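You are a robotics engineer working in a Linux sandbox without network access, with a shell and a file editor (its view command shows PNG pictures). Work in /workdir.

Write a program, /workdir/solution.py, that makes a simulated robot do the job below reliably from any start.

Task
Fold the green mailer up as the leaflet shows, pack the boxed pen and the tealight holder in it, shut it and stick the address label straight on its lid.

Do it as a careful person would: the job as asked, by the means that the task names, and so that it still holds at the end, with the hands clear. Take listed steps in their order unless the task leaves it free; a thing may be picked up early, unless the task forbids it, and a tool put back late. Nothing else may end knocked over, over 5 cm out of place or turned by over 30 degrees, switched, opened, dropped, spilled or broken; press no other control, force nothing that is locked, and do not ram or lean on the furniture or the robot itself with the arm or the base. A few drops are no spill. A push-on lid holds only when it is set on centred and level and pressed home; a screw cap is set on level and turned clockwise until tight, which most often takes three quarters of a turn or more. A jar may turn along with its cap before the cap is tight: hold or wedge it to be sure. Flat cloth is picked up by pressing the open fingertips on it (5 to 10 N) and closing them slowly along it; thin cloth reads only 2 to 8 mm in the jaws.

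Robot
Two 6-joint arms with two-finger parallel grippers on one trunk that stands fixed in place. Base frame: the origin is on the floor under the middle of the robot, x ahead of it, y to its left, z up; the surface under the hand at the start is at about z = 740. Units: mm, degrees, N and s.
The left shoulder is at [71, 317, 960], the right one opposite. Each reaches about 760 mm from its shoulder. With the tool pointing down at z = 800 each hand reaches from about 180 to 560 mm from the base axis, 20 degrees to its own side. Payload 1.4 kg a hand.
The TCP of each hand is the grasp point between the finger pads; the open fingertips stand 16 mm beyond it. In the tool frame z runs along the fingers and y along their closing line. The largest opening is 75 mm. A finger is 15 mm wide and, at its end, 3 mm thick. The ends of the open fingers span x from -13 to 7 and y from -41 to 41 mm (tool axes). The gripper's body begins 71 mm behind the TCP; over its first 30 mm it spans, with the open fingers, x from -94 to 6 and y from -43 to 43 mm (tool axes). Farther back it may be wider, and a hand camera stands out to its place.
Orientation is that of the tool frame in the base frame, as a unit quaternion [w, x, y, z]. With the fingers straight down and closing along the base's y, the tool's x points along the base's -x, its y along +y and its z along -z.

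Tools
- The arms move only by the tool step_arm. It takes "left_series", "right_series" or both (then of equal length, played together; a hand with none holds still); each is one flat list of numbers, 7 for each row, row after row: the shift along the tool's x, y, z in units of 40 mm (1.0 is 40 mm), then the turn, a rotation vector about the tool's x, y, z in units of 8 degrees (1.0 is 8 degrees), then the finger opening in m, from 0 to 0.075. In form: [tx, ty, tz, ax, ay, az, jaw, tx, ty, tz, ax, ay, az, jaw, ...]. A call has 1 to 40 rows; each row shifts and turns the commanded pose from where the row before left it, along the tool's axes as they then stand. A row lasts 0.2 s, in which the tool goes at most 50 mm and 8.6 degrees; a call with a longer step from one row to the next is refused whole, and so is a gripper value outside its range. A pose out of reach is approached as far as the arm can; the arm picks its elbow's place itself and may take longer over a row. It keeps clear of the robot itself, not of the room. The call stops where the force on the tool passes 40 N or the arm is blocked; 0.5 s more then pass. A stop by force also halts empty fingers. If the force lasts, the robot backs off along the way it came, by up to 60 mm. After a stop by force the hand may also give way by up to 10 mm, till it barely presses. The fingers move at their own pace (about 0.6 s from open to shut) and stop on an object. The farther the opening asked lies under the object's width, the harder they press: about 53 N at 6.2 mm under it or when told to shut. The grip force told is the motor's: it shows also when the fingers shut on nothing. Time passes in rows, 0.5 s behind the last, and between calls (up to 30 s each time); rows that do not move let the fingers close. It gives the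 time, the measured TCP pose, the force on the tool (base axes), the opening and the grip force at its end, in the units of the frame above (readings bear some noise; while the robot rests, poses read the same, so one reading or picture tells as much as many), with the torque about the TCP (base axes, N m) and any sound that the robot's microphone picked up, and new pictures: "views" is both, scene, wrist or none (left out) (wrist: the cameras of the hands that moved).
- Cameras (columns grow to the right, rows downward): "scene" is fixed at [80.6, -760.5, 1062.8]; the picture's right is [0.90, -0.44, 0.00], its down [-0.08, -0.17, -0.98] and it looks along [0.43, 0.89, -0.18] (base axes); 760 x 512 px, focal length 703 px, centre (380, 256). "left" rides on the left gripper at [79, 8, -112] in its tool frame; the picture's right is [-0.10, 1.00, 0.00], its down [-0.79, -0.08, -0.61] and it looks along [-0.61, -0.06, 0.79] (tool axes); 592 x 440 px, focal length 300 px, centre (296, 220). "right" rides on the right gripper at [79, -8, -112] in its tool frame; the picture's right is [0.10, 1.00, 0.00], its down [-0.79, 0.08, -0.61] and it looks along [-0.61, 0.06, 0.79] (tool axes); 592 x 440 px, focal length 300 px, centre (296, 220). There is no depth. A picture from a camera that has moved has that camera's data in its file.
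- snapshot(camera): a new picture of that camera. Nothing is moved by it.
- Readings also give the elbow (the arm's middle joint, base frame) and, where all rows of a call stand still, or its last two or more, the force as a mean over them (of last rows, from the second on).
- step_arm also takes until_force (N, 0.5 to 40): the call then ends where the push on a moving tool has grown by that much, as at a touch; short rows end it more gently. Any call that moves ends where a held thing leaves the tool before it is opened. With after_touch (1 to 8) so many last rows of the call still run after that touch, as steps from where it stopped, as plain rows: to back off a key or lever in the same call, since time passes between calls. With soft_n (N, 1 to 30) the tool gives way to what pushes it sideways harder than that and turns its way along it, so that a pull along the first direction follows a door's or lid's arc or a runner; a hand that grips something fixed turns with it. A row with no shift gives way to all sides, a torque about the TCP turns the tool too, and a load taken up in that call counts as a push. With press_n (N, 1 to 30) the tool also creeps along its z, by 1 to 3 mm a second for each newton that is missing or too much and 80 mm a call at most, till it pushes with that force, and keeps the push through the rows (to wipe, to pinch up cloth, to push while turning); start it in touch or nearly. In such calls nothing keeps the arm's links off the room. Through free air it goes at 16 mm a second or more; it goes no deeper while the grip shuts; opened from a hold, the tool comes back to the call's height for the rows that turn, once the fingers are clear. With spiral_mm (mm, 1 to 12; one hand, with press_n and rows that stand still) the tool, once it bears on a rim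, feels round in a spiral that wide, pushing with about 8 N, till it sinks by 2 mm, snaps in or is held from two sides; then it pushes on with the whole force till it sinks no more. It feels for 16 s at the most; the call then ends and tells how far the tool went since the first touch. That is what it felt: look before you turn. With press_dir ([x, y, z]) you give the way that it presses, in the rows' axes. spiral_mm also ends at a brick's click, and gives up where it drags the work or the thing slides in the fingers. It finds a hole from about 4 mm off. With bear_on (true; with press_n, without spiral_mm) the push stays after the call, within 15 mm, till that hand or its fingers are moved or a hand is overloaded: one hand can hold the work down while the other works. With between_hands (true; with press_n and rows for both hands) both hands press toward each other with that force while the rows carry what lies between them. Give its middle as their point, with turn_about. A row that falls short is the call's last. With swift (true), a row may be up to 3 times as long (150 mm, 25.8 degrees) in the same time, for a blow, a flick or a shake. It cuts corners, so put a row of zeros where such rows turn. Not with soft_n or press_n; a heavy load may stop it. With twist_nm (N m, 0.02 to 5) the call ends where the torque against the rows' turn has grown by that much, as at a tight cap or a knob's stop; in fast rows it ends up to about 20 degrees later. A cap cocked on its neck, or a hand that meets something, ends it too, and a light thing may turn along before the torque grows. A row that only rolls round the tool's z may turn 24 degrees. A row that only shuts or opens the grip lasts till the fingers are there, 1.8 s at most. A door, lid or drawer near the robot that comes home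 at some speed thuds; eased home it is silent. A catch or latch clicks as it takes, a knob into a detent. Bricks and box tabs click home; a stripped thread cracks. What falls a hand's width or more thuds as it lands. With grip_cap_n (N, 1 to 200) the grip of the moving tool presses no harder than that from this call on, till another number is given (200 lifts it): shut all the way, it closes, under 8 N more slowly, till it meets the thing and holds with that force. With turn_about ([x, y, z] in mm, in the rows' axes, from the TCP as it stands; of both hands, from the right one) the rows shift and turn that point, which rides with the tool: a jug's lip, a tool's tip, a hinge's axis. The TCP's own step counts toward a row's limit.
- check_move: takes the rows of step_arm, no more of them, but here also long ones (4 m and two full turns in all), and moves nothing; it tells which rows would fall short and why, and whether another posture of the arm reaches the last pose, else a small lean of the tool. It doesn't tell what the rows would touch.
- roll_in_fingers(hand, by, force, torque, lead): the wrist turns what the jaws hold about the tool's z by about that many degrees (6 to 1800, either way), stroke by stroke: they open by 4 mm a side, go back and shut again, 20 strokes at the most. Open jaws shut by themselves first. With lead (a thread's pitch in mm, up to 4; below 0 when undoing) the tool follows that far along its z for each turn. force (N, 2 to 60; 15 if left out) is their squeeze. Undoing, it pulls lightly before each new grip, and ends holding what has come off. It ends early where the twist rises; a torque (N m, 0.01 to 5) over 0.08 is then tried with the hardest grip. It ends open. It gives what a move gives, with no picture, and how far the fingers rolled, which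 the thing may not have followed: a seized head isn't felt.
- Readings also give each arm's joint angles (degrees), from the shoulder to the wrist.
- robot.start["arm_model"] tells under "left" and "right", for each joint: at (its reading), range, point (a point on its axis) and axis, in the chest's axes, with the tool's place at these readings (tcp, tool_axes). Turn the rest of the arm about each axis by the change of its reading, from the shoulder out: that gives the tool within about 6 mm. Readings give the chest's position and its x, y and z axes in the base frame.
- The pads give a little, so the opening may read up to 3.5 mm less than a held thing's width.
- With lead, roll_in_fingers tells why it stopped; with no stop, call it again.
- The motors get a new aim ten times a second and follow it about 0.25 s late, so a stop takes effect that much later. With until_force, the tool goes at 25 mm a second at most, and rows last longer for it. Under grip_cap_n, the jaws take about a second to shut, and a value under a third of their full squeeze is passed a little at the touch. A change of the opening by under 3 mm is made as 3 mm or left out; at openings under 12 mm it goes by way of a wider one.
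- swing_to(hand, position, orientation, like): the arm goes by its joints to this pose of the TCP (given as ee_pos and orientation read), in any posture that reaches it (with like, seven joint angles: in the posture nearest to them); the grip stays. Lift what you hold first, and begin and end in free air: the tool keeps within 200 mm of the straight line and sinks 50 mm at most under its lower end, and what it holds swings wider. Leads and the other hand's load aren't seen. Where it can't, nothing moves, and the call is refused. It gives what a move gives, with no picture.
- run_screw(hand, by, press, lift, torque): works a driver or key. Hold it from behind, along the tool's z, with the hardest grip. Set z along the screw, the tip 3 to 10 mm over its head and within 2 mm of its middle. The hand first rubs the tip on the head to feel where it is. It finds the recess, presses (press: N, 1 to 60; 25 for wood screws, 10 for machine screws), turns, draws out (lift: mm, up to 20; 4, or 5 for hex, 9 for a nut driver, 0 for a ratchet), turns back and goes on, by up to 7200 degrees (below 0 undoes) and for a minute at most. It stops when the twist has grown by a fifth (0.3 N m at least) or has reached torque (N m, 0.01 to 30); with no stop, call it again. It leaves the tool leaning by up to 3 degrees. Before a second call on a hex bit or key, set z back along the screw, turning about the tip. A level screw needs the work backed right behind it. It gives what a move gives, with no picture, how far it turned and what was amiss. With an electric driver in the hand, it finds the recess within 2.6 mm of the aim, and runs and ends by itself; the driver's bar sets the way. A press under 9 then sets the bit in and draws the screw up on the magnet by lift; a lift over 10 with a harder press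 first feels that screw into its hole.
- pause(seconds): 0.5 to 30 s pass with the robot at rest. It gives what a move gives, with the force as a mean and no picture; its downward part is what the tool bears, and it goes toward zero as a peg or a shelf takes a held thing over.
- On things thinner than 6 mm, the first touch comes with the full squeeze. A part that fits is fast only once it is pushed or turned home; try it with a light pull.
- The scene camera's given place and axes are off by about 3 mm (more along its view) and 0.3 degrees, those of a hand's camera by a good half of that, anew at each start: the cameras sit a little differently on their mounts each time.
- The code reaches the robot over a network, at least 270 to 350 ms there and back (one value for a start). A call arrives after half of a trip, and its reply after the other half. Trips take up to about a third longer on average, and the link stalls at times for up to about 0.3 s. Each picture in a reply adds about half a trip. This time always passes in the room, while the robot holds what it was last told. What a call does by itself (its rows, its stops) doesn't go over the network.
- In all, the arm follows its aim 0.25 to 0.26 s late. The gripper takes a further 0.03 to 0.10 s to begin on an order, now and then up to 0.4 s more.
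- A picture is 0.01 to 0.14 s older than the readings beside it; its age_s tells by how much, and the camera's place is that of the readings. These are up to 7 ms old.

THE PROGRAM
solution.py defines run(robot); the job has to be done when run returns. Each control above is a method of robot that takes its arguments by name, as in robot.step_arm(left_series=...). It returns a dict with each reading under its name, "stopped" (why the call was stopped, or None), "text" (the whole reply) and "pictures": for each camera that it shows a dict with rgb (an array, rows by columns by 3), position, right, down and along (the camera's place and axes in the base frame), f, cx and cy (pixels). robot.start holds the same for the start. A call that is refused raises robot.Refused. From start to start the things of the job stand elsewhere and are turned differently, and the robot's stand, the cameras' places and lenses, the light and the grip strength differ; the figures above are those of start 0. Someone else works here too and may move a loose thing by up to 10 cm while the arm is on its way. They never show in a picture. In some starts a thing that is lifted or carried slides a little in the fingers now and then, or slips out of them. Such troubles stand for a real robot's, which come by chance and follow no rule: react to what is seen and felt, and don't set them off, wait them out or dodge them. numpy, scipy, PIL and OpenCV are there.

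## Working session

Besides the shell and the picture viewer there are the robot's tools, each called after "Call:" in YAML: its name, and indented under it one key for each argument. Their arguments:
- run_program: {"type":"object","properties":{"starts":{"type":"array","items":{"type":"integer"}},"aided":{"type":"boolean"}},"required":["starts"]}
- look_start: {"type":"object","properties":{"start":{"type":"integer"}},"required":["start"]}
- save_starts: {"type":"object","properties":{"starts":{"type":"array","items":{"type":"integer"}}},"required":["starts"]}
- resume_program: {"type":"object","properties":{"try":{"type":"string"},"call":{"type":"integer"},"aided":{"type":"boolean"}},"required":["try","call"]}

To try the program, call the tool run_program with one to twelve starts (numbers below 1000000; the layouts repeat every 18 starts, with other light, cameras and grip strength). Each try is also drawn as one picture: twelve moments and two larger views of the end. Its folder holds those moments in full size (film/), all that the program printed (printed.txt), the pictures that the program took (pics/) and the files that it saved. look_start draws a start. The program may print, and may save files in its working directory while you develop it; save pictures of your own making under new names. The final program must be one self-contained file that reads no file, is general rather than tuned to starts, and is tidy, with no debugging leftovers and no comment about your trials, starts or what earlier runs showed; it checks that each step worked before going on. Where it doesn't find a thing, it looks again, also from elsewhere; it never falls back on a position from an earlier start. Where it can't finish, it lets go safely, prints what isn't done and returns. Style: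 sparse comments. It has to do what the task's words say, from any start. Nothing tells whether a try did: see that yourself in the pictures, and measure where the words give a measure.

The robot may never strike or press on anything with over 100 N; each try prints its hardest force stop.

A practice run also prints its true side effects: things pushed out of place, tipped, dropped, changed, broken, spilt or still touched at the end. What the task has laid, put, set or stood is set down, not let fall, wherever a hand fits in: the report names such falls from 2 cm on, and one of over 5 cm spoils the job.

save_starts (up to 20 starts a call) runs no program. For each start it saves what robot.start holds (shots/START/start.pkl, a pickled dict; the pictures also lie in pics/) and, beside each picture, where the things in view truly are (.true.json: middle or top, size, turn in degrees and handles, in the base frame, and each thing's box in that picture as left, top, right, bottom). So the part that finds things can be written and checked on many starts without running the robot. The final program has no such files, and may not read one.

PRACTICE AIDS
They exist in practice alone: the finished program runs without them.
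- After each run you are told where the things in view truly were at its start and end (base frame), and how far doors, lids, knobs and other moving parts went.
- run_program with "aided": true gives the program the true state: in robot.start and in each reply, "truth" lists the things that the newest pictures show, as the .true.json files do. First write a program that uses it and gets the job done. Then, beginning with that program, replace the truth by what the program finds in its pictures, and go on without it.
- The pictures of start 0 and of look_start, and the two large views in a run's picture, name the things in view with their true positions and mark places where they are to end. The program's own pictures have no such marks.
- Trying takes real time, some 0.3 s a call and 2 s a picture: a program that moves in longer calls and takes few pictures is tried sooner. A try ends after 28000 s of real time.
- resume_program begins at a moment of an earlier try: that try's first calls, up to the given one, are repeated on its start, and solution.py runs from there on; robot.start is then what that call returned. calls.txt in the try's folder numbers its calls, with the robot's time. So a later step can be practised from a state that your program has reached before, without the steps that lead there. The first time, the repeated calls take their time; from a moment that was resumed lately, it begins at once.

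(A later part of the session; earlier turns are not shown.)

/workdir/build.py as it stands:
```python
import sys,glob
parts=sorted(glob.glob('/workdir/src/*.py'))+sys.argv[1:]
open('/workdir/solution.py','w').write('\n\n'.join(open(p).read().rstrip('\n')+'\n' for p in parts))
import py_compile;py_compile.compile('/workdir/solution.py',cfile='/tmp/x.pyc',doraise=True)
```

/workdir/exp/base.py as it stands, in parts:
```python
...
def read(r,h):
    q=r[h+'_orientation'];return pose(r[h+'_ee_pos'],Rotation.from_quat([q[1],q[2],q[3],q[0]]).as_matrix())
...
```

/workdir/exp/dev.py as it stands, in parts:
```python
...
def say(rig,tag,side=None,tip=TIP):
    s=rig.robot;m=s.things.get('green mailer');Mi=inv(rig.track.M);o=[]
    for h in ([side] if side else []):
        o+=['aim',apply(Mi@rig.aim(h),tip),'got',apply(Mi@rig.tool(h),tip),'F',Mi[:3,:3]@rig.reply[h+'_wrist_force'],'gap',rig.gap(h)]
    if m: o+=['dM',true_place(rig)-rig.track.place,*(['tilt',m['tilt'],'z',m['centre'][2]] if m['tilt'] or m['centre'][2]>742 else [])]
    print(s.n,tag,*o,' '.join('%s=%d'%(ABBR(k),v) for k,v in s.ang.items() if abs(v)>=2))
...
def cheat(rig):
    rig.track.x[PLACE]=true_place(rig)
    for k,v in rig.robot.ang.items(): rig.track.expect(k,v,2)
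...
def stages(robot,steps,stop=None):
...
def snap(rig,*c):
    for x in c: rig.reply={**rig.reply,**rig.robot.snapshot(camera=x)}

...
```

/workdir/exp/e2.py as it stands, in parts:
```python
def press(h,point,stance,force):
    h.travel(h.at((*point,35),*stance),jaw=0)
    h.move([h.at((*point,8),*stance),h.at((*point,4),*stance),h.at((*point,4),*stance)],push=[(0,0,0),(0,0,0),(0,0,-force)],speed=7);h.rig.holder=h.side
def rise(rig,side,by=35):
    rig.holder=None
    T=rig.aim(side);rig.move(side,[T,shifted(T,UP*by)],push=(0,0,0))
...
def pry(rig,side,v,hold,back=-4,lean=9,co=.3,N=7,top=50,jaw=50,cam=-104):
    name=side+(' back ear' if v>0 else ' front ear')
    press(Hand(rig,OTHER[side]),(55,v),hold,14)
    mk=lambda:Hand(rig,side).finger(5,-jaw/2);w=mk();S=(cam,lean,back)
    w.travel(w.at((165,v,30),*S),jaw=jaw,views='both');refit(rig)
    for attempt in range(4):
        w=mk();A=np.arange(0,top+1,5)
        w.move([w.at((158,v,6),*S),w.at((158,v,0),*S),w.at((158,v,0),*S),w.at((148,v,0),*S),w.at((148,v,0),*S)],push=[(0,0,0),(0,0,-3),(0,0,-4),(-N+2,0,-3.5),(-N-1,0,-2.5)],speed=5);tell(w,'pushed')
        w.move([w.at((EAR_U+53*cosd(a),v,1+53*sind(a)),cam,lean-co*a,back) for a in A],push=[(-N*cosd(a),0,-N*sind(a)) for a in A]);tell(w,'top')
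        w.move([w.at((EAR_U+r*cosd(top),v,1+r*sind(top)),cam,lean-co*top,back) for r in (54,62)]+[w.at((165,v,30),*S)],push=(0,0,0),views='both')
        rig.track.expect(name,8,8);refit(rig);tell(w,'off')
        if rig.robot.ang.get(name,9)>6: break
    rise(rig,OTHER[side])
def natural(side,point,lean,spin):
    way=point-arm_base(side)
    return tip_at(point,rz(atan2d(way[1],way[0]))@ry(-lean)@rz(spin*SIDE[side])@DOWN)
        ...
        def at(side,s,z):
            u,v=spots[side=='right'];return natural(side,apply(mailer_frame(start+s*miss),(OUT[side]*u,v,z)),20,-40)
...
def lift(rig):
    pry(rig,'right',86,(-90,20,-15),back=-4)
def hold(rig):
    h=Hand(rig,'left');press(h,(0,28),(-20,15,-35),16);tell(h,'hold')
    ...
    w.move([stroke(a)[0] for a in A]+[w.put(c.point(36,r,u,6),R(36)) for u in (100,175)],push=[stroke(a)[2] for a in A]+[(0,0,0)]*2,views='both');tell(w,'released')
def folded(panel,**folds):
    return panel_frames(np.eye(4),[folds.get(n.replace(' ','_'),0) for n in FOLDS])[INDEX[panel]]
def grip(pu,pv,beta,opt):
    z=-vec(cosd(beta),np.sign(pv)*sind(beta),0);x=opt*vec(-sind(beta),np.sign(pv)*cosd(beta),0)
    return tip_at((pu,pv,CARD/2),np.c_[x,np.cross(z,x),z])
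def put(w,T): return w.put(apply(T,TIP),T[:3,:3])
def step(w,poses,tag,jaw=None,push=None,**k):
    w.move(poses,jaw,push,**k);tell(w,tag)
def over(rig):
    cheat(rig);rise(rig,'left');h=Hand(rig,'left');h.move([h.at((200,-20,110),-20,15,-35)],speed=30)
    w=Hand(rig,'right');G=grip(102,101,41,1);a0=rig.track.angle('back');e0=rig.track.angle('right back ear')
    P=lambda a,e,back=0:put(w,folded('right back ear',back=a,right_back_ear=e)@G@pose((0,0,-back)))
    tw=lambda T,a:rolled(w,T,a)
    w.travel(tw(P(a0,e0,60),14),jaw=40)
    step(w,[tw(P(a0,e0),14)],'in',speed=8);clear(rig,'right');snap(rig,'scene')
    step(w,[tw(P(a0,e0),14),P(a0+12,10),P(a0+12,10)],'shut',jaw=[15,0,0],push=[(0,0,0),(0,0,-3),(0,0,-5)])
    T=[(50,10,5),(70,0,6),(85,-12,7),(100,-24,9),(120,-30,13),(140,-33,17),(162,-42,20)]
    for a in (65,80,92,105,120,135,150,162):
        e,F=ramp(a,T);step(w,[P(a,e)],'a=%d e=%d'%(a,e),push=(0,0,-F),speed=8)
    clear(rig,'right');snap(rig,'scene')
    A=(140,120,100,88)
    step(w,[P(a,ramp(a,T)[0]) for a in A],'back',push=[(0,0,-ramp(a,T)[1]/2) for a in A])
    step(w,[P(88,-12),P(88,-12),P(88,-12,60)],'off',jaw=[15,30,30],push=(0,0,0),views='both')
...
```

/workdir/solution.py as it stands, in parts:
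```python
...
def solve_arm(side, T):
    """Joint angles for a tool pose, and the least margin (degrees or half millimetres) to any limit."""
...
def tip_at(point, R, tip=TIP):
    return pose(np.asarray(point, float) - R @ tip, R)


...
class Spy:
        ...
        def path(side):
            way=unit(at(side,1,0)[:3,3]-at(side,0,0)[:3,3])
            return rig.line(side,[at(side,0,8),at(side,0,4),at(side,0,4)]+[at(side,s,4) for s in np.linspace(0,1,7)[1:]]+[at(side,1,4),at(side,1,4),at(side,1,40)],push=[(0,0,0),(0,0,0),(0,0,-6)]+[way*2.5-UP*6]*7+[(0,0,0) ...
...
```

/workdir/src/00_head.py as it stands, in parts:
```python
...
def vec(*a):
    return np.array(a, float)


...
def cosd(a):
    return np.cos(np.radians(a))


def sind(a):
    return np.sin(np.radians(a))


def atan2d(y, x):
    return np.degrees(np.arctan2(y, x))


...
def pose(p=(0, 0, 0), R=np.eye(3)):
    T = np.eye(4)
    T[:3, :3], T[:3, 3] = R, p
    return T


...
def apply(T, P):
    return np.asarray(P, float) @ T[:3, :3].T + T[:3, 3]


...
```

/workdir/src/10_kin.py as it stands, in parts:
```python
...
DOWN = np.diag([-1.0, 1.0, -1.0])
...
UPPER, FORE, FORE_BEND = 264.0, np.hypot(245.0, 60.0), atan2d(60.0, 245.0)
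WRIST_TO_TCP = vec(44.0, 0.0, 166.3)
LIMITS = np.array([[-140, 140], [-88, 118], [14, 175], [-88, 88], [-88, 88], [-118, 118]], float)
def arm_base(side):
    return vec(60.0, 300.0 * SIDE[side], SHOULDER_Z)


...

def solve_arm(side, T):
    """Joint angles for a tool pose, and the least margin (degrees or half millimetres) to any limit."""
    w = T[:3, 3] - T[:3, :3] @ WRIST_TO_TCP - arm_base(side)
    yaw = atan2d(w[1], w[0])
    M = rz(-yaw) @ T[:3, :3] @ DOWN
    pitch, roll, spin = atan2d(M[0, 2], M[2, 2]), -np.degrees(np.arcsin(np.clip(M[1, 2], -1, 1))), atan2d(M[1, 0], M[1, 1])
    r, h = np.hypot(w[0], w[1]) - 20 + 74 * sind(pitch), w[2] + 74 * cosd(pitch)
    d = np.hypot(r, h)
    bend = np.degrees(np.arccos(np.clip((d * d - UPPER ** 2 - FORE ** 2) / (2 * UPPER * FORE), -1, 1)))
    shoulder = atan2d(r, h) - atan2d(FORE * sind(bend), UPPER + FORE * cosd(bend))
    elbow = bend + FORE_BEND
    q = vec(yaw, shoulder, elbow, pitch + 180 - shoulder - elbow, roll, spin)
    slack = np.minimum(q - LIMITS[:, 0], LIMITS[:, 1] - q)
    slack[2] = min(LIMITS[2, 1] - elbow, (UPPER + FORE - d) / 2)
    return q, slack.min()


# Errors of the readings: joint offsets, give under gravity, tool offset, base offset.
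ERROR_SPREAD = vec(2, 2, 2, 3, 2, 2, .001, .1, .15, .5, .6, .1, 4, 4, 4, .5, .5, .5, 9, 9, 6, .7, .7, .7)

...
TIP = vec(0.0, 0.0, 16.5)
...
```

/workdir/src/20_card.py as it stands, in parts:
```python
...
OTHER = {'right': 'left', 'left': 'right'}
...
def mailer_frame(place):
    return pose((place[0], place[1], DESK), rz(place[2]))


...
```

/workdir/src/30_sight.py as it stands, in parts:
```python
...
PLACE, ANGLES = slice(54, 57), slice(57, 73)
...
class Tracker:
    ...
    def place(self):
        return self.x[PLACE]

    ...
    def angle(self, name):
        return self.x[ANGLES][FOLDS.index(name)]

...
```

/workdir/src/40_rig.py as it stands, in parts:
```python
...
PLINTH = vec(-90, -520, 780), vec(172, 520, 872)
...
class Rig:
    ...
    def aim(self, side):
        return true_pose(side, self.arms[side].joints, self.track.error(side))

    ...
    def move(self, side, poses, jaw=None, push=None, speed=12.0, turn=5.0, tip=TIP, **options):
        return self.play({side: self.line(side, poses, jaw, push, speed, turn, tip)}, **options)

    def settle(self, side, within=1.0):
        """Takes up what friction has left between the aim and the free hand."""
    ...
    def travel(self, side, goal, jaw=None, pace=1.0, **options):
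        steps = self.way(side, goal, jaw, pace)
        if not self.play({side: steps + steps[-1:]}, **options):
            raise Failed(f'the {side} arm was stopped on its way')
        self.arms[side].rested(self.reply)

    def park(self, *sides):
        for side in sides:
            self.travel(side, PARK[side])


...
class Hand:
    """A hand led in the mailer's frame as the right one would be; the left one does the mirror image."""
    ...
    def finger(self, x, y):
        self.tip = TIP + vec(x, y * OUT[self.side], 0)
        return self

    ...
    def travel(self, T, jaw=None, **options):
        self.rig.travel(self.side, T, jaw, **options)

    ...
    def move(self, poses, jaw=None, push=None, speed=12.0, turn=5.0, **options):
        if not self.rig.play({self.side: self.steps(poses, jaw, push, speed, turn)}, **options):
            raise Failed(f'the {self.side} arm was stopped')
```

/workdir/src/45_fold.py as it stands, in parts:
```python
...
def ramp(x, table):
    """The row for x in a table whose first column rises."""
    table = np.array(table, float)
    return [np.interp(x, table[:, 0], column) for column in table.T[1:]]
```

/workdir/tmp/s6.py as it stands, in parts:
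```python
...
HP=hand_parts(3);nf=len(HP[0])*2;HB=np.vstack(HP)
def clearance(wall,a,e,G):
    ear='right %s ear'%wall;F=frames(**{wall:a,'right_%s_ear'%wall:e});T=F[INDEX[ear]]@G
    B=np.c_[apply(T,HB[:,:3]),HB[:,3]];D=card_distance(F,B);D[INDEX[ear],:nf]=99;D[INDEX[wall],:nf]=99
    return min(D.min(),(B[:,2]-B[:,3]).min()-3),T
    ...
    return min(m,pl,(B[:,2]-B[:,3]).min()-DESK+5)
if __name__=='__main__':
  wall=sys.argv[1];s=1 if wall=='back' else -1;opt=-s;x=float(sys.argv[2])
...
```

```bash
cd /workdir && python3 - <<'E'
s=open('exp/e2.py').read()
s=s.replace("    rise(rig,OTHER[side])\ndef natural","def natural")
i=s.index('def hold(');j=s.index('def folded');k=s.index('def over')
s=s[:i]+s[j:k]+'''def leave(rig,side):
    rise(rig,side,25);rig.park(side)
def scoop(rig,side,wall,G,jaw=30):
    ear='right_%s_ear'%wall;F=lambda e:folded(ear.replace('_',' '),**{ear:e});R=(F(40)@G)[:3,:3];pu,pv,_=apply(G,TIP)
    w=Hand(rig,side).finger(0,-jaw/2);at=lambda u,z:w.put((u,pv,z),R);on=lambda e,u:w.put(apply(F(e),(u,pv,0)),R)
    w.travel(at(170,22),jaw=jaw);w.move([at(158,7)],speed=8);rig.settle(side)
    step(w,[at(143,6.5)],'under',speed=5)
    step(w,[on(22,142),on(32,139),on(40,135),on(41,pu)],'lifted',push=[(0,0,1),(-1,0,1),(-2,0,1),(-2,0,0)],speed=6)
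    w=Hand(rig,side)
    step(w,[put(w,F(40)@G)]*3,'shut',jaw=0,push=(0,0,0),speed=6)
def turn(rig,side,wall,G,T,goal,A):
    ear='right_%s_ear'%wall;start=rig.track.place.copy()
    for a in A:
        e,F,s=ramp(a,T);w=Hand(rig,side,mailer_frame(start+s*(goal-start)))
        step(w,[put(w,folded(ear.replace('_',' '),**{wall:a,ear:e})@G)],'a=%d e=%d'%(a,e),push=(0,0,-F),speed=10)
    rig.track.x[PLACE]=start+s*(goal-start)
def release(rig,side):
    T=rig.aim(side);rig.move(side,[T,T,T@pose((0,0,-45))],jaw=[15,30,30],push=(0,0,0),views='both');say(rig,'off')
GB=grip(128,105,27,-1)
TB=[(0,40,3,0),(30,35,4,0),(60,28,5,0),(80,10,6,.2),(92,-3,7,.5),(105,-25,9,.9),(125,-38,13,1),(150,-46,17,1)]
def take_back(rig):
    scoop(rig,'right','back',GB);leave(rig,'left')
def back(rig):
    turn(rig,'right','back',GB,TB,vec(360,0,-118),(15,35,60,80,92,105,125,140,150));snap(rig,'scene')
    turn(rig,'right','back',GB,[(90,-3,4,1),(105,-25,5,.3),(125,-38,7,0),(150,-46,9,0)],vec(420,0,-100),(125,105,90));release(rig,'right')
STEPS=[('find',find_blank),('square',square),('lift',lift),('take_back',take_back),('back',back)]
DRY_ANGLES={}
def run(robot): stages(robot,STEPS)
'''
open('exp/e2.py','w').write(s)
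E
python3 build.py exp/dev.py exp/e2.py && python3 dry.py lift 349,-9,-86
```

```text
(349, -9, -86) lift 29 (25s); take_back FAILED the right arm does not reach there @scoop:1073
```

```bash
cd /workdir && sed -n 1073p solution.py | cut -c1-100; cat > /tmp/t.py <<'E'
import sys;sys.path.insert(0,'/workdir')
from solution import *
for beta in (15,20,27):
  G=grip(128,105,beta,-1)
  for e in (30,40,50):
    R=(folded('right back ear',right_back_ear=e)@G)[:3,:3];o=[]
    for place in ((349,-9,-86),(349,-9,-105),(349,40,-90),(310,-9,-90)):
        q,m=solve_arm('right',mailer_frame(place)@tip_at((158,105,7),R,TIP+vec(0,-15,0)));o+=[q.round().astype(int),round(m)]
    print(beta,e,*o)
E
python3 /tmp/t.py
```

```text
    w.travel(at(170,22),jaw=jaw);w.move([at(158,7)],speed=8);rig.settle(side)
15 30 [  1  96  14 102  55  28] -14 [-6 59 90 45 60  8] 28 [ 5 79 48 74 59 15] 11 [ 0 71 66 72 57 25] 16
15 40 [ 3 87 26 90 48 18] -2 [-4 55 92 42 51  0] 37 [ 8 74 53 68 50  6] 15 [ 2 65 72 64 48 14] 24
15 50 [ 6 80 36 82 39 10] 5 [ 0 53 92 43 42 -6] 45 [10 71 53 67 41 -1] 15 [ 5 61 74 60 40  6] 28
20 30 [  2  97  14 108  53  33] -20 [-5 65 81 58 59 15] 29 [ 6 96 14 98 58 21] -10 [ 1 78 53 84 55 30] 4
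20 40 [  4  94  14 102  46  22] -14 [-3 60 83 54 51  6] 34 [ 8 86 30 86 50 11] 2 [ 3 71 60 75 47 19] 13
20 50 [ 7 92 14 98 38 13] -10 [ 0 58 83 53 42 -2] 35 [11 82 33 82 41  3] 4 [ 5 67 64 70 39 10] 18
27 30 [  4  98  14 114  50  39] -29 [-4 73 65 76 57 24] 12 [  7  97  14 107  55  29] -19 [  2  93  24 106  52  36] -18
27 40 [  5  95  14 108  44  27] -23 [-2 69 69 69 50 13] 19 [  9  95  14 102  48  18] -14 [ 4 83 39 93 45 24] -5
27 50 [  7  93  14 105  37  17] -20 [ 0 66 70 67 42  4] 21 [11 93 14 99 41  9] -12 [ 6 78 45 87 38 14] 1
```

```bash
cd /workdir && grep "==" runs/031_start3/printed.txt; python3 - <<'E'
s=open('exp/e2.py').read()
s=s.replace("pry(rig,'right',86,(-90,20,-15),back=-4)","pry(rig,'left',86,(-90,20,-15),back=-4)")
s=s.replace("scoop(rig,'right','back',GB);leave(rig,'left')","scoop(rig,'left','back',GB);leave(rig,'right')")
s=s.replace("turn(rig,'right','back',GB,TB,vec(360,0,-118)","turn(rig,'left','back',GB,TB,vec(370,0,-62)")
s=s.replace("turn(rig,'right','back',GB,[(90","turn(rig,'left','back',GB,[(90").replace("vec(420,0,-100),(125,105,90));release(rig,'right')","vec(425,0,-68),(125,105,90));release(rig,'left')")
s=s.replace("('square',square),","")
open('exp/e2.py','w').write(s)
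E
python3 build.py exp/dev.py exp/e2.py && python3 dry.py lift 384,-3,-75
```

```text
== square done: call 24 t 88
== lift done: call 31 t 110
== hold done: call 33 t 116
(384, -3, -75) lift 30 (25s); take_back 8 (25s); back 14 (26s)
```

Call:
run_program:
  starts: [3]
  aided: true

```text
start 3: the program ran to its end; ended at 121 s after 42 calls; force stops 0; side effects: none; picture: runs/039_start3/film.png
truly, at the start (base frame, mm): green mailer middle [384.0, -3.0, 741.0], turned -75.0 degrees; boxed pen middle [456.0, 402.0, 758.0], turned -58.0 degrees; green mailer inside top [387.0, -2.0, 743.0], turned -75.0 degrees; tealight holder middle [388.0, 339.0, 759.0], turned -60.0 degrees; address label middle [360.0, -433.0, 815.0], turned -111.0 degrees; green mailer right front ear middle [326.0, -144.0, 741.0], turned to -0.0 degrees (shut 90.0, open 0.0); green mailer front wall middle [294.0, -27.0, 741.0], turned to 0.0 degrees (shut 90.0, open 0.0); green mailer right outer wall middle [418.0, -131.0, 741.0], turned to -0.0 degrees (shut 90.0, open 0.0); green mailer left inner wall middle [330.0, 198.0, 741.0], turned to 0.0 degrees (shut 90.0, open 0.0); green mailer left wall top middle [339.0, 162.0, 741.0], turned to 0.0 degrees (shut 90.0, open 0.0); green mailer right wall top middle [428.0, -168.0, 741.0], turned to 0.0 degrees (shut 90.0, open 0.0); green mailer left outer wall middle [349.0, 126.0, 741.0], turned to -0.0 degrees (shut 90.0, open 0.0); green mailer right inner wall middle [437.0, -204.0, 741.0], turned to 0.0 degrees (shut 90.0, open 0.0); green mailer left back ear middle [441.0, 138.0, 741.0], turned to 0.0 degrees (shut 90.0, open 0.0); green mailer left front ear middle [263.0, 91.0, 741.0], turned to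 -0.0 degrees (shut 90.0, open 0.0); green mailer right back ear middle [504.0, -96.0, 741.0], turned to 0.0 degrees (shut 90.0, open 0.0)
truly, at the end (base frame, mm): green mailer middle [425.0, -7.0, 742.0], turned -58.0 degrees; boxed pen middle [456.0, 402.0, 758.0], turned -58.0 degrees; green mailer inside top [428.0, -5.0, 743.0], turned -58.0 degrees; tealight holder middle [389.0, 347.0, 759.0], turned -61.0 degrees; address label middle [360.0, -433.0, 815.0], turned -111.0 degrees; green mailer left back ear middle [422.0, 134.0, 772.0], turned to -13.5 degrees (shut 90.0, open 0.0); green mailer left lid wing middle [440.0, 135.0, 865.0], turned to 1.1 degrees (shut 90.0, open 0.0); green mailer left wall top middle [334.0, 138.0, 742.0], turned to -0.0 degrees (shut 90.0, open 0.0); green mailer left inner wall middle [314.0, 169.0, 742.0], turned to -0.0 degrees (shut 90.0, open 0.0); green mailer left outer wall middle [354.0, 105.0, 742.0], turned to 0.3 degrees (shut 90.0, open 0.0); green mailer lid middle [500.0, 40.0, 864.0], turned to 0.1 degrees (shut 90.0, open 0.0); green mailer back wall middle [482.0, 28.0, 775.0], turned to 76.3 degrees (shut 90.0, open 0.0); order board middle [413.0, 376.0, 744.0], turned -60.0 degrees; green mailer left front ear middle [282.0, 47.0, 742.0], turned to 1.3 degrees (shut 90.0, open 0.0); green mailer tuck flap middle [517.0, 51.0, 950.0], turned to -0.0 degrees (shut 90.0, open 0.0); label feeder middle [397.0, -448.0, 777.0], turned -111.0 degrees
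truly, parts that move: green mailer right front ear turns from 90 (shut) to 0 (open) degrees: -0 at the start, -0 to -0 on the way, 0 at the end; green mailer front wall turns from 90 (shut) to 0 (open) degrees: 0 at the start, 0 to 0.4 on the way, 0.4 at the end; green mailer right outer wall turns from 90 (shut) to 0 (open) degrees: -0 at the start, -0 to -0 on the way, 0 at the end; green mailer left inner wall turns from 90 (shut) to 0 (open) degrees: 0 at the start, 0 to 0 on the way, -0 at the end; green mailer left wall top turns from 90 (shut) to 0 (open) degrees: 0 at the start, 0 to 0 on the way, -0 at the end; green mailer right wall top turns from 90 (shut) to 0 (open) degrees: 0 at the start, 0 to 0 on the way, -0 at the end; green mailer left outer wall turns from 90 (shut) to 0 (open) degrees: -0 at the start, -0 to 1.9 on the way, 0.3 at the end; green mailer right inner wall turns from 90 (shut) to 0 (open) degrees: 0 at the start, 0 to 0 on the way, -0 at the end
]
== find done: call 15 t 60
    est-true [ 0.3  0.2 -0.3] 
19 pushed aim [-148.   86.    0.] got [-146.5   82.4    0.4] F [-2.5  2.2 -0.7] gap 50.3 dM [-0.3 -0.2  0.3] 
20 top aim [-128.9   86.    41.6] got [-136.5   82.2   33.2] F [-4.5 -1.   1. ] gap 50.3 dM [-0.3 -0.2  0.3] Lbe=37
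    est-true [ 0.5  0.4 -0.3] 
21 off aim [-164.5   85.6   29.9] got [-164.9   86.    28.7] F [ 3.1  5.3 -1.1] gap 50.0 dM [-0.5 -0.4  0.3] Lbe=14
== lift done: call 21 t 78
24 under aim [-143.   105.     6.5] got [-143.   104.9    7.2] F [-1.7 -3.5  1.3] gap 30.0 dM [-0.5 -0.4  0.3] Lbe=14
25 lifted aim [-120.7  105.    22.1] got [-120.8  104.5   22.4] F [-1.6  1.8  0.3] gap 30.0 dM [-0.5 -0.4  0.3] Lbe=37
26 shut aim [-120.2  105.    22.6] got [-120.2  105.    23.7] F [ 0.4 -2.7  1.4] gap 1.9 dM [-1.5 -0.4  0.3] Lbe=40
== take_back done: call 28 t 95
29 a=15 e=37 aim [-121.1   98.2   32.7] got [-121.7   91.1   30.6] F [ 0.5  7.3 -0.4] gap 1.9 dM [-6.5 -1.4  1.3] Lbe=37 back=11
30 a=35 e=33 aim [-122.4   86.1   42.8] got [-124.    76.9   40.4] F [-0.2  4.6  1.2] gap 1.9 dM [-7.5 -1.4  2.3] Lbe=33 back=31
31 a=60 e=28 aim [-124.1   68.5   48.9] got [-125.6   59.7   46.9] F [0.4 5.6 0.7] gap 1.9 dM [-8.5 -2.4  1.3] Lbe=27 back=56
32 a=80 e=10 aim [-132.1   51.3   47.6] got [-132.1   48.6   45.4] F [1.3 1.7 5. ] gap 1.9 dM [-7.5 -0.4  2.3] Lbe=10 back=79
33 a=92 e=-3 aim [-138.6   33.9   47.3] got [-139.4   34.6   45.4] F [2.  2.3 1.6] gap 1.9 dM [-11.5   2.6   5.3] back=91
34 a=105 e=-25 aim [-143.1   15.4   49.4] got [-142.3   16.1   46.9] F [0.3 2.6 1.9] gap 1.9 dM [-22.5   3.6   9.3] Lbe=-21 back=105
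35 a=125 e=-38 aim [-138.4    0.2   50.7] got [-137.7    0.1   47.1] F [-0.2  4.4  4.5] gap 1.9 dM [-24.5   1.6  10.3] Lbe=-34 back=125
36 a=140 e=-42 aim [-134.   -10.2   48.1] got [-134.5  -11.8   44.3] F [-0.3  5.2  4.1] gap 1.9 dM [-25.5   0.6  11.3] Lbe=-39 back=140
37 a=150 e=-46 aim [-131.1  -16.8   45. ] got [-131.4  -19.5   41.7] F [-2.5  2.8 10. ] gap 2.2 dM [-27.5  -3.4  12.3] Lbe=-41 back=146
39 a=125 e=-38 aim [-121.    49.4   50.7] got [-119.7   46.6   47.6] F [ 0.4 -1.9  3.3] gap 1.9 dM [-12.9  -6.3  -5. ] Lbe=-33 back=124
40 a=105 e=-25 aim [-115.2   79.1   49.4] got [-117.7   65.4   46.1] F [-0.2 -1.5  6.6] gap 1.9 dM [-17.9  -5.3 -11. ] Lbe=-16 back=101
41 a=90 e=-3 aim [-95.1 122.3  47.3] got [-97.4 111.5  43.9] F [-0.3  0.7  2.9] gap 1.9 dM [61.1 -8.3  4. ] tilt 2 z 745.0 Lbe=-13 back=87
42 off dM [ 7.1 -8.3 10. ] Lbe=-13 back=76
== back done: call 42 t 120
```

```bash
cd /workdir && cat > /tmp/t.py <<'E'
import sys;sys.path.insert(0,'/workdir');sys.path.insert(0,'/workdir/tmp')
from s6 import *
def best(wall,G,a,xs=(380,430),ys=(-60,0,60)):
    res=[]
    for e in range(-70,1,10):
        c,T=clearance(wall,a,e,G)
        if c<0: continue
        for yaw in range(-135,-29,15):
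            for x in xs:
              for y in ys:
                q,_=solve_arm('right',mailer_frame((x,y,yaw))@T);m=_
                res.append((min(c+8,m),e,round(c),round(m),x,y,yaw+90,q.round().astype(int)))
    res.sort(key=lambda r:-r[0]);return res
for beta in (30,40,55,70):
  for a in (150,165):
    r=best('front',grip(128,-108,beta,1),a);print('front A',beta,a,*r[0][1:]) if r else 0
for beta in (20,27,35):
    r=best('back',grip(128,105,beta,-1),165);print('back B',beta,*r[0][1:]); print('    yaw>=-20',*[x for x in r if x[6]>=-20][0][1:])
for beta in (20,30,45):
    r=best('front',grip(115,-105,beta,-1),165);print('front B',beta,*r[0][1:]);print('    yaw 0',*[x for x in r if x[6]==0][0][1:])
E
python3 /tmp/t.py
```

```text
front A 30 150 -70 49 35 380 60 -45 [ 63  22 124  18  -4  83]
front A 30 165 -70 39 30 380 60 -45 [ 52  20 128  12  13  88]
front A 40 150 -70 48 30 380 60 -45 [ 57  20 124  18   8  88]
front A 40 165 -70 38 24 380 60 -45 [ 46  21 127  14  25  94]
front A 55 150 -70 47 21 380 60 -45 [ 48  22 123  22  25  97]
front A 55 165 -70 36 13 380 60 -45 [ 38  27 122  22  42 105]
front A 70 150 0 10 11 380 -60 -30 [  -4   56  108   67   42 -107]
front A 70 165 -70 30 -4 380 60 -45 [ 32  37 112  39  56 122]
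back B 20 -70 33 45 380 60 -45 [ 57  24 125  14 -10  73]
    yaw>=-20 -30 19 17 380 60 -15 [ 33  38 158 -70  23 101]
back B 27 -70 33 48 380 60 -45 [ 60  27 121  17 -17  70]
    yaw>=-20 -30 9 17 430 60 -15 [ 32  40 150 -64  17 101]
back B 35 -70 28 43 380 0 -45 [ 58  23 132  13 -24  71]
    yaw>=-20 -50 14 16 380 60 -15 [ 47  25 149 -34  -6 102]
front B 20 -70 27 40 380 0 -45 [ 34  20 135   7   9 -74]
    yaw 0 -70 27 49 380 -60 0 [ 13  37 106  39  20  -7]
front B 30 -70 26 40 380 -60 -45 [ 17  22 135  14  22 -56]
    yaw 0 -70 26 34 380 0 0 [ 21  49  87  54  22 -12]
front B 45 -70 25 52 380 -60 -45 [ 12  34 123  28  34 -45]
    yaw 0 -70 25 11 380 -60 0 [14 62 68 77 21  2]
```

```bash
cd /workdir && python3 - <<'E'
s=open('src/10_kin.py').read()
i=s.index('def solve_arm');j=s.index('# Errors of the readings')
s=s[:i]+'''def solve_arm(side, T):
    """Joint angles for tool poses, and the least margin (degrees or half millimetres) to any limit."""
    x, y, z = np.moveaxis(T[..., :3, 3] - T[..., :3, :3] @ WRIST_TO_TCP - arm_base(side), -1, 0)
    yaw, M = atan2d(y, x), np.moveaxis(T[..., :3, :3] @ DOWN, (-2, -1), (0, 1))
    ahead, beside = cosd(yaw) * M[0] + sind(yaw) * M[1], cosd(yaw) * M[1] - sind(yaw) * M[0]
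    pitch, spin = atan2d(ahead[2], M[2, 2]), atan2d(beside[0], beside[1])
    roll = -np.degrees(np.arcsin(np.clip(beside[2], -1, 1)))
    r, h = np.hypot(x, y) - 20 + 74 * sind(pitch), z + 74 * cosd(pitch)
    d = np.hypot(r, h)
    bend = np.degrees(np.arccos(np.clip((d * d - UPPER ** 2 - FORE ** 2) / (2 * UPPER * FORE), -1, 1)))
    shoulder = atan2d(r, h) - atan2d(FORE * sind(bend), UPPER + FORE * cosd(bend))
    elbow = bend + FORE_BEND
    q = np.stack([yaw, shoulder, elbow, pitch + 180 - shoulder - elbow, roll, spin], -1)
    slack = np.minimum(q - LIMITS[:, 0], LIMITS[:, 1] - q)
    slack[..., 2] = np.minimum(LIMITS[2, 1] - elbow, (UPPER + FORE - d) / 2)
    return q, slack.min(-1)


'''+s[j:]
open('src/10_kin.py','w').write(s)
E
python3 build.py exp/dev.py exp/e2.py; cat > tmp/s7.py <<'E'
import sys;sys.path.insert(0,'/workdir');sys.path.insert(0,'/workdir/tmp')
from s6 import *
from scipy import ndimage
A=np.array([0,15,30,45,60,75,85,92,100,110,120,135,150,165]);E=np.arange(-70,71,10);Y=np.arange(-140,-39,10)
LOW=np.vstack(HP[2:])
def tables(wall,G):
    C=np.zeros((len(A),len(E)));T=np.zeros((len(A),len(E),4,4))
    for i,a in enumerate(A):
        for j,e in enumerate(E):
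            C[i,j],T[i,j]=clearance(wall,a,e,G)
            if a>=92 and e>0 or a==0 and e<30: C[i,j]=-99
    return C,T
def score(C,T,x,y):
    M=np.array([mailer_frame((x,y,w)) for w in Y]);W=M[None,None]@T[:,:,None]
    q,m=solve_arm('right',W)
    B=np.einsum('...ij,nj->...ni',W[...,:3,:3],LOW[:,:3])+W[...,None,:3,3]
    pl=(np.linalg.norm(np.maximum(np.abs(B-(PLINTH[0]+PLINTH[1])/2)-(PLINTH[1]-PLINTH[0])/2,0),axis=-1)-LOW[:,3]).min(-1)
    return np.minimum(np.minimum(m,pl),C[:,:,None]+10),q
def best(S,k0):
    V=np.full(S.shape,-99.);V[0,:,k0]=S[0,:,k0]
    for i in range(1,len(A)): V[i]=np.minimum(S[i],ndimage.maximum_filter(V[i-1],(5,3),mode='nearest'))
    path=[np.unravel_index((V[-1]-abs(E)[:,None]/200-abs(np.arange(len(Y))-k0)/20).argmax(),V[-1].shape)]
    for i in range(len(A)-2,-1,-1):
        j,k=path[0];J,K=np.meshgrid(range(len(E)),range(len(Y)),indexing='ij')
        W=np.where((abs(J-j)<=2)&(abs(K-k)<=1),np.minimum(V[i],V[-1].max()+5)-abs(J-j)/20-abs(K-k)/10,-999);path.insert(0,np.unravel_index(W.argmax(),W.shape))
    return V.max((1,2)),path
if __name__=='__main__':
  wall=sys.argv[1];s=1 if wall=='back' else -1
  for opt,pu,pv,beta in eval(sys.argv[2]):
    C,T=tables(wall,grip(pu,s*pv,beta,opt))
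    for x,y,w in eval(sys.argv[3]):
        S,q=score(C,T,x,y);v,p=best(S,list(Y).index(w))
        print(opt,beta,(x,y,w),'m0 %.0f m120 %.0f m165 %.0f'%(v[0],v[10],v[-1]),'e',*[E[j] for j,k in p],'| y',*[Y[k]+90 for j,k in p])
E
python3 tmp/s7.py front "[(-1,128,105,20),(-1,128,105,35),(1,128,105,30),(1,128,105,45)]" "[(440,0,-130),(440,0,-110),(440,0,-90),(440,0,-60)]"
```

```text
-1 20 (440, 0, -130) m0 -11 m120 -11 m165 -11 e 70 50 40 30 20 10 10 -10 -10 -10 -10 -10 -10 -10 | y -40 -40 -40 -40 -40 -40 -40 -40 -40 -40 -40 -40 -40 -40
-1 20 (440, 0, -110) m0 -8 m120 -8 m165 -8 e 70 50 30 20 10 0 -10 -10 -10 -10 -10 -10 -10 -10 | y -20 -20 -20 -20 -20 -20 -20 -20 -20 -20 -20 -20 -20 -20
-1 20 (440, 0, -90) m0 -16 m120 -16 m165 -16 e 30 20 10 0 0 -10 -10 -10 -10 -10 -10 -10 -10 -10 | y 0 0 0 0 0 0 0 0 0 0 0 0 0 0
-1 20 (440, 0, -60) m0 -26 m120 -40 m165 -40 e 30 10 -10 -10 -20 -20 -20 -20 -20 -20 -20 -20 -20 -20 | y 30 30 20 10 20 20 20 20 20 20 20 20 20 20
-1 35 (440, 0, -130) m0 -31 m120 -31 m165 -31 e 70 50 30 10 0 0 0 0 0 0 0 0 0 0 | y -40 -40 -40 -40 -40 -40 -40 -40 -40 -40 -40 -40 -40 -40
-1 35 (440, 0, -110) m0 -28 m120 -28 m165 -28 e 70 50 30 10 0 0 0 0 0 0 0 0 0 0 | y -20 -20 -20 -20 -20 -20 -20 -20 -20 -20 -20 -20 -20 -20
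-1 35 (440, 0, -90) m0 -12 m120 -12 m165 -12 e 70 50 30 10 -10 -10 -10 -10 -10 -10 -10 -10 -10 -10 | y 0 -10 -10 -10 -10 -10 -10 -10 -10 -10 -10 -10 -10 -10
-1 35 (440, 0, -60) m0 -54 m120 -54 m165 -54 e 30 10 0 0 0 0 0 0 0 0 0 0 0 0 | y 30 20 10 10 10 10 10 10 10 10 10 10 10 10
1 30 (440, 0, -130) m0 -19 m120 -19 m165 -19 e 50 40 20 0 0 -10 -10 -10 -10 -10 -10 -10 -10 -10 | y -40 -30 -20 -10 -10 -10 -10 -10 -10 -10 -10 -10 -10 -10
1 30 (440, 0, -110) m0 -19 m120 -19 m165 -19 e 40 20 10 0 0 -10 -10 -10 -10 -10 -10 -10 -10 -10 | y -20 -10 -10 -10 -10 -10 -10 -10 -10 -10 -10 -10 -10 -10
1 30 (440, 0, -90) m0 0 m120 0 m165 -6 e 30 20 10 10 10 -10 -10 -10 -10 -10 -10 -10 -10 -10 | y 0 0 0 0 0 0 0 0 0 0 0 0 0 0
1 30 (440, 0, -60) m0 36 m120 13 m165 -6 e 30 20 10 10 10 -10 -10 -10 -10 -10 -10 -10 -10 -10 | y 30 20 10 0 0 0 0 0 0 0 0 0 0 0
1 45 (440, 0, -130) m0 -19 m120 -19 m165 -19 e 60 40 20 10 0 0 0 0 0 0 0 0 -10 -10 | y -40 -30 -20 -20 -20 -20 -20 -20 -20 -20 -20 -20 -20 -20
1 45 (440, 0, -110) m0 -19 m120 -19 m165 -19 e 50 40 20 10 0 0 0 0 0 0 0 0 -10 -10 | y -20 -20 -20 -20 -20 -20 -20 -20 -20 -20 -20 -20 -20 -20
1 45 (440, 0, -90) m0 -15 m120 -15 m165 -15 e 40 20 20 0 -10 -10 -10 -10 -10 -10 -10 -10 -10 -10 | y 0 0 -10 -10 -10 -10 -10 -10 -10 -10 -10 -10 -10 -10
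1 45 (440, 0, -60) m0 32 m120 25 m165 -5 e 30 10 10 0 0 0 0 0 0 0 0 0 -10 -10 | y 30 20 10 0 -10 -10 -10 -10 -10 -10 -10 -10 -10 -20
```

```bash
cd /workdir
python3 - <<'E'
s=open('exp/e2.py').read()
i=s.index('GB=')
s=s[:i]+'''GB=grip(128,105,27,-1)
TB=[(0,40,3,0),(30,35,4,.2),(60,28,5,.5),(80,10,6,.7),(92,-3,7,.8),(105,-25,9,.9),(125,-38,13,1),(150,-44,19,1),(165,-46,24,1)]
def take_back(rig):
    scoop(rig,'left','back',GB);leave(rig,'right')
def back(rig):
    turn(rig,'left','back',GB,TB,vec(385,-40,-62),(30,60,80,92,105,125,140,150,158,165));snap(rig,'scene')
    turn(rig,'left','back',GB,[(86,0,3,1),(92,-3,3,1),(105,-25,4,.8),(125,-38,6,.3),(150,-44,12,0)],vec(410,-30,-80),(150,125,105,92,86))
    snap(rig,'scene');cheat(rig)
def fold_ear(rig,side,wall,G,a,E,push=5):
    ear='right_%s_ear'%wall;w=Hand(rig,side)
    for e in E: step(w,[put(w,folded(ear.replace('_',' '),**{wall:a,ear:x})@G) for x in e],'e=%d'%e[-1],push=(0,0,-push),speed=20)
def ear1(rig):
    press(Hand(rig,'right'),(200,-10),(-90,25,0),8);rig.holder=None
    fold_ear(rig,'left','back',GB,86,((20,45),(70,90),(110,130),(145,),(158,),(130,110,90)));release(rig,'left');leave(rig,'right');rig.park('left')
def take(rig,side,panel,G,back=55,jaw=30,**folds):
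    w=Hand(rig,side);T=put(w,folded(panel,**folds)@G)
    w.travel(T@pose((0,0,-back)),jaw=jaw);step(w,[T],'in',speed=10);step(w,[T,T],'shut',jaw=0)
def ear2(rig):
    cheat(rig);a=rig.track.angle('back')
    press(Hand(rig,'left'),(200,-10),(-90,25,0),8);rig.holder=None
    take(rig,'right','right back ear',GB,back=55,right_back_ear=rig.track.angle('right back ear'),**{'back':a}) if 0 else take(rig,'right','right back ear',GB,**{'back_':0})
STEPS=[('find',find_blank),('lift',lift),('take_back',take_back),('back',back),('ear1',ear1),('ear2',ear2)]
DRY_ANGLES={}
def run(robot): stages(robot,STEPS)
'''
s=s.replace("def take(rig,side,panel,G,back=55,jaw=30,**folds):","def take(rig,side,panel,G,away=55,jaw=30,**folds):").replace("T@pose((0,0,-back)),jaw=jaw);step","T@pose((0,0,-away)),jaw=jaw);step")
i=s.index("    take(rig,'right','right back ear'");j=s.index('STEPS=')
s=s[:i]+'''    take(rig,'right','right back ear',GB,back=a,right_back_ear=rig.track.angle('right back ear'))
    fold_ear(rig,'right','back',GB,86,((20,45),(70,90),(110,130),(145,),(158,),(130,110,90)));release(rig,'right');leave(rig,'left');rig.park('right');snap(rig,'scene')
'''+s[j:]
s=s.replace("DRY_ANGLES={}","DRY_ANGLES={'back':86}")
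open('exp/e2.py','w').write(s)
E
python3 build.py exp/dev.py exp/e2.py && python3 dry.py take_back 384,-3,-75
```

```text
(384, -3, -75) take_back 8 (16s); back 16 (28s); ear1 FAILED the left arm does not reach there @step:1068
```

```bash
cd /workdir && cat > /tmp/t.py <<'E'
import sys;sys.path.insert(0,'/workdir')
from solution import *
G=GB
for place in ((410,30,-100),(410,-10,-90),(410,30,-75),(450,0,-90),(450,0,-75),(410,-60,-75),(410,-60,-60),(450,60,-60),(450,60,-110),(480,60,-90)):
    o=[]
    for e in (0,30,60,90,110,130,145,160):
        T=mailer_frame(place)@folded('right back ear',back=86,right_back_ear=e)@G;q,m=solve_arm('right',T);o+=['%d(j%d)'%(m,np.argmin(np.minimum(q-LIMITS[:,0],LIMITS[:,1]-q))+1)]
    print(place,*o,q.round())
E
python3 /tmp/t.py
```

```text
(410, 30, -100) 28(j5) 32(j3) 28(j3) 41(j5) 29(j5) 7(j6) -28(j4) -37(j4) [  47.   90.   14.  126.  -43. -145.]
(410, -10, -90) 24(j5) 42(j3) 28(j3) 35(j3) 36(j5) 28(j5) 5(j6) -29(j4) [  45.   89.   14.  117.  -52. -133.]
(410, 30, -75) 11(j4) 35(j5) 42(j3) 42(j3) 45(j5) 30(j5) 24(j5) -18(j4) [  50.   88.   14.  106.  -58. -118.]
(450, 0, -90) 24(j5) 43(j5) 38(j3) 44(j3) 38(j5) 28(j5) 1(j4) -27(j4) [  43.   89.   14.  115.  -53. -130.]
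(450, 0, -75) -10(j4) 32(j5) 50(j3) 46(j3) 51(j5) 33(j5) 27(j5) -10(j4) [  44.   88.   14.   98.  -60. -108.]
(410, -60, -75) -8(j4) 29(j5) 37(j3) 30(j3) 37(j3) 35(j5) 27(j5) 13(j6) [  42.   62.   66.   69.  -60. -105.]
(410, -60, -60) -31(j4) 26(j5) 43(j5) 36(j3) 38(j3) 46(j5) 33(j5) 26(j5) [ 43.  51.  86.  34. -61. -76.]
(450, 60, -60) -54(j4) 23(j5) 54(j5) 53(j4) 61(j4) 40(j5) 25(j5) -14(j3) [ 50.  87.  14.  82. -62. -89.]
(450, 60, -110) 37(j5) 35(j3) 39(j3) 34(j5) 25(j6) -22(j4) -39(j4) -61(j4) [  45.   90.   14.  130.  -37. -152.]
(480, 60, -90) 26(j5) 48(j5) 47(j4) 54(j5) 36(j5) 9(j4) -28(j4) -60(j4) [  45.   89.   14.  117.  -52. -133.]
```

```bash
cd /workdir
sed -i 's/^A=np.array(\[0,15,30,45,60,75,85,92,100,110,120,135,150,165\])/A=np.array([0,15,30,45,60,75,85,92,100,110,120])/' tmp/s7.py; python3 tmp/s7.py front "[(1,128,105,15),(1,132,105,30),(1,128,105,38),(1,128,108,48)]" "[(420,0,-90),(420,0,-70),(420,0,-50),(460,0,-70)]"
```

```text
1 15 (420, 0, -90) m0 5 m120 -15 m165 -15 e 30 20 20 20 20 20 10 -10 -20 -20 -20 | y 0 10 10 10 10 10 10 10 10 10 10
1 15 (420, 0, -70) m0 37 m120 -15 m165 -15 e 30 20 20 20 20 20 10 -10 -20 -20 -20 | y 20 10 10 10 10 10 10 20 20 20 20
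1 15 (420, 0, -50) m0 37 m120 -15 m165 -15 e 30 20 20 20 20 20 10 -10 -30 -30 -30 | y 40 30 20 10 10 10 10 20 30 40 40
1 15 (460, 0, -70) m0 37 m120 -15 m165 -15 e 30 20 20 20 20 20 10 -10 -20 -20 -20 | y 20 10 0 0 0 0 10 20 20 20 20
1 30 (420, 0, -90) m0 -19 m120 -19 m165 -19 e 30 10 10 0 0 0 0 0 0 0 0 | y 0 0 0 0 0 0 0 0 0 0 0
1 30 (420, 0, -70) m0 35 m120 13 m165 13 e 30 20 20 20 20 20 10 -10 -20 -20 -20 | y 20 10 10 10 10 10 10 20 20 20 20
1 30 (420, 0, -50) m0 39 m120 13 m165 13 e 30 20 20 20 20 20 10 -10 -30 -40 -40 | y 40 30 20 10 10 10 10 20 30 40 40
1 30 (460, 0, -70) m0 39 m120 13 m165 13 e 30 20 20 20 20 20 10 -10 -20 -20 -20 | y 20 10 10 10 10 10 10 20 20 20 20
1 38 (420, 0, -90) m0 -19 m120 -19 m165 -19 e 30 20 10 0 0 0 0 0 0 0 0 | y 0 0 0 0 0 0 0 0 0 0 0
1 38 (420, 0, -70) m0 27 m120 25 m165 25 e 50 30 20 20 20 10 10 -10 -10 -10 -10 | y 20 20 10 10 10 10 10 10 10 10 10
1 38 (420, 0, -50) m0 35 m120 25 m165 25 e 60 40 20 20 20 20 10 -10 -20 -10 -10 | y 40 30 20 10 10 10 10 20 20 10 10
1 38 (460, 0, -70) m0 35 m120 20 m165 20 e 50 30 20 20 10 10 0 -10 -10 -10 -10 | y 20 10 10 10 10 10 10 10 10 10 10
1 48 (420, 0, -90) m0 -19 m120 -19 m165 -19 e 50 30 10 0 0 0 0 0 0 0 0 | y 0 0 0 0 0 0 0 0 0 0 0
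1 48 (420, 0, -70) m0 20 m120 20 m165 20 e 40 20 10 10 -10 -20 -20 -20 -20 -20 -20 | y 20 20 20 20 20 20 20 20 20 20 20
1 48 (420, 0, -50) m0 34 m120 24 m165 24 e 60 40 20 10 0 0 0 0 0 0 0 | y 40 30 20 10 10 10 10 10 10 0 0
1 48 (460, 0, -70) m0 26 m120 20 m165 20 e 50 30 20 10 0 0 0 0 0 0 0 | y 20 10 10 10 10 10 10 10 10 0 0
```

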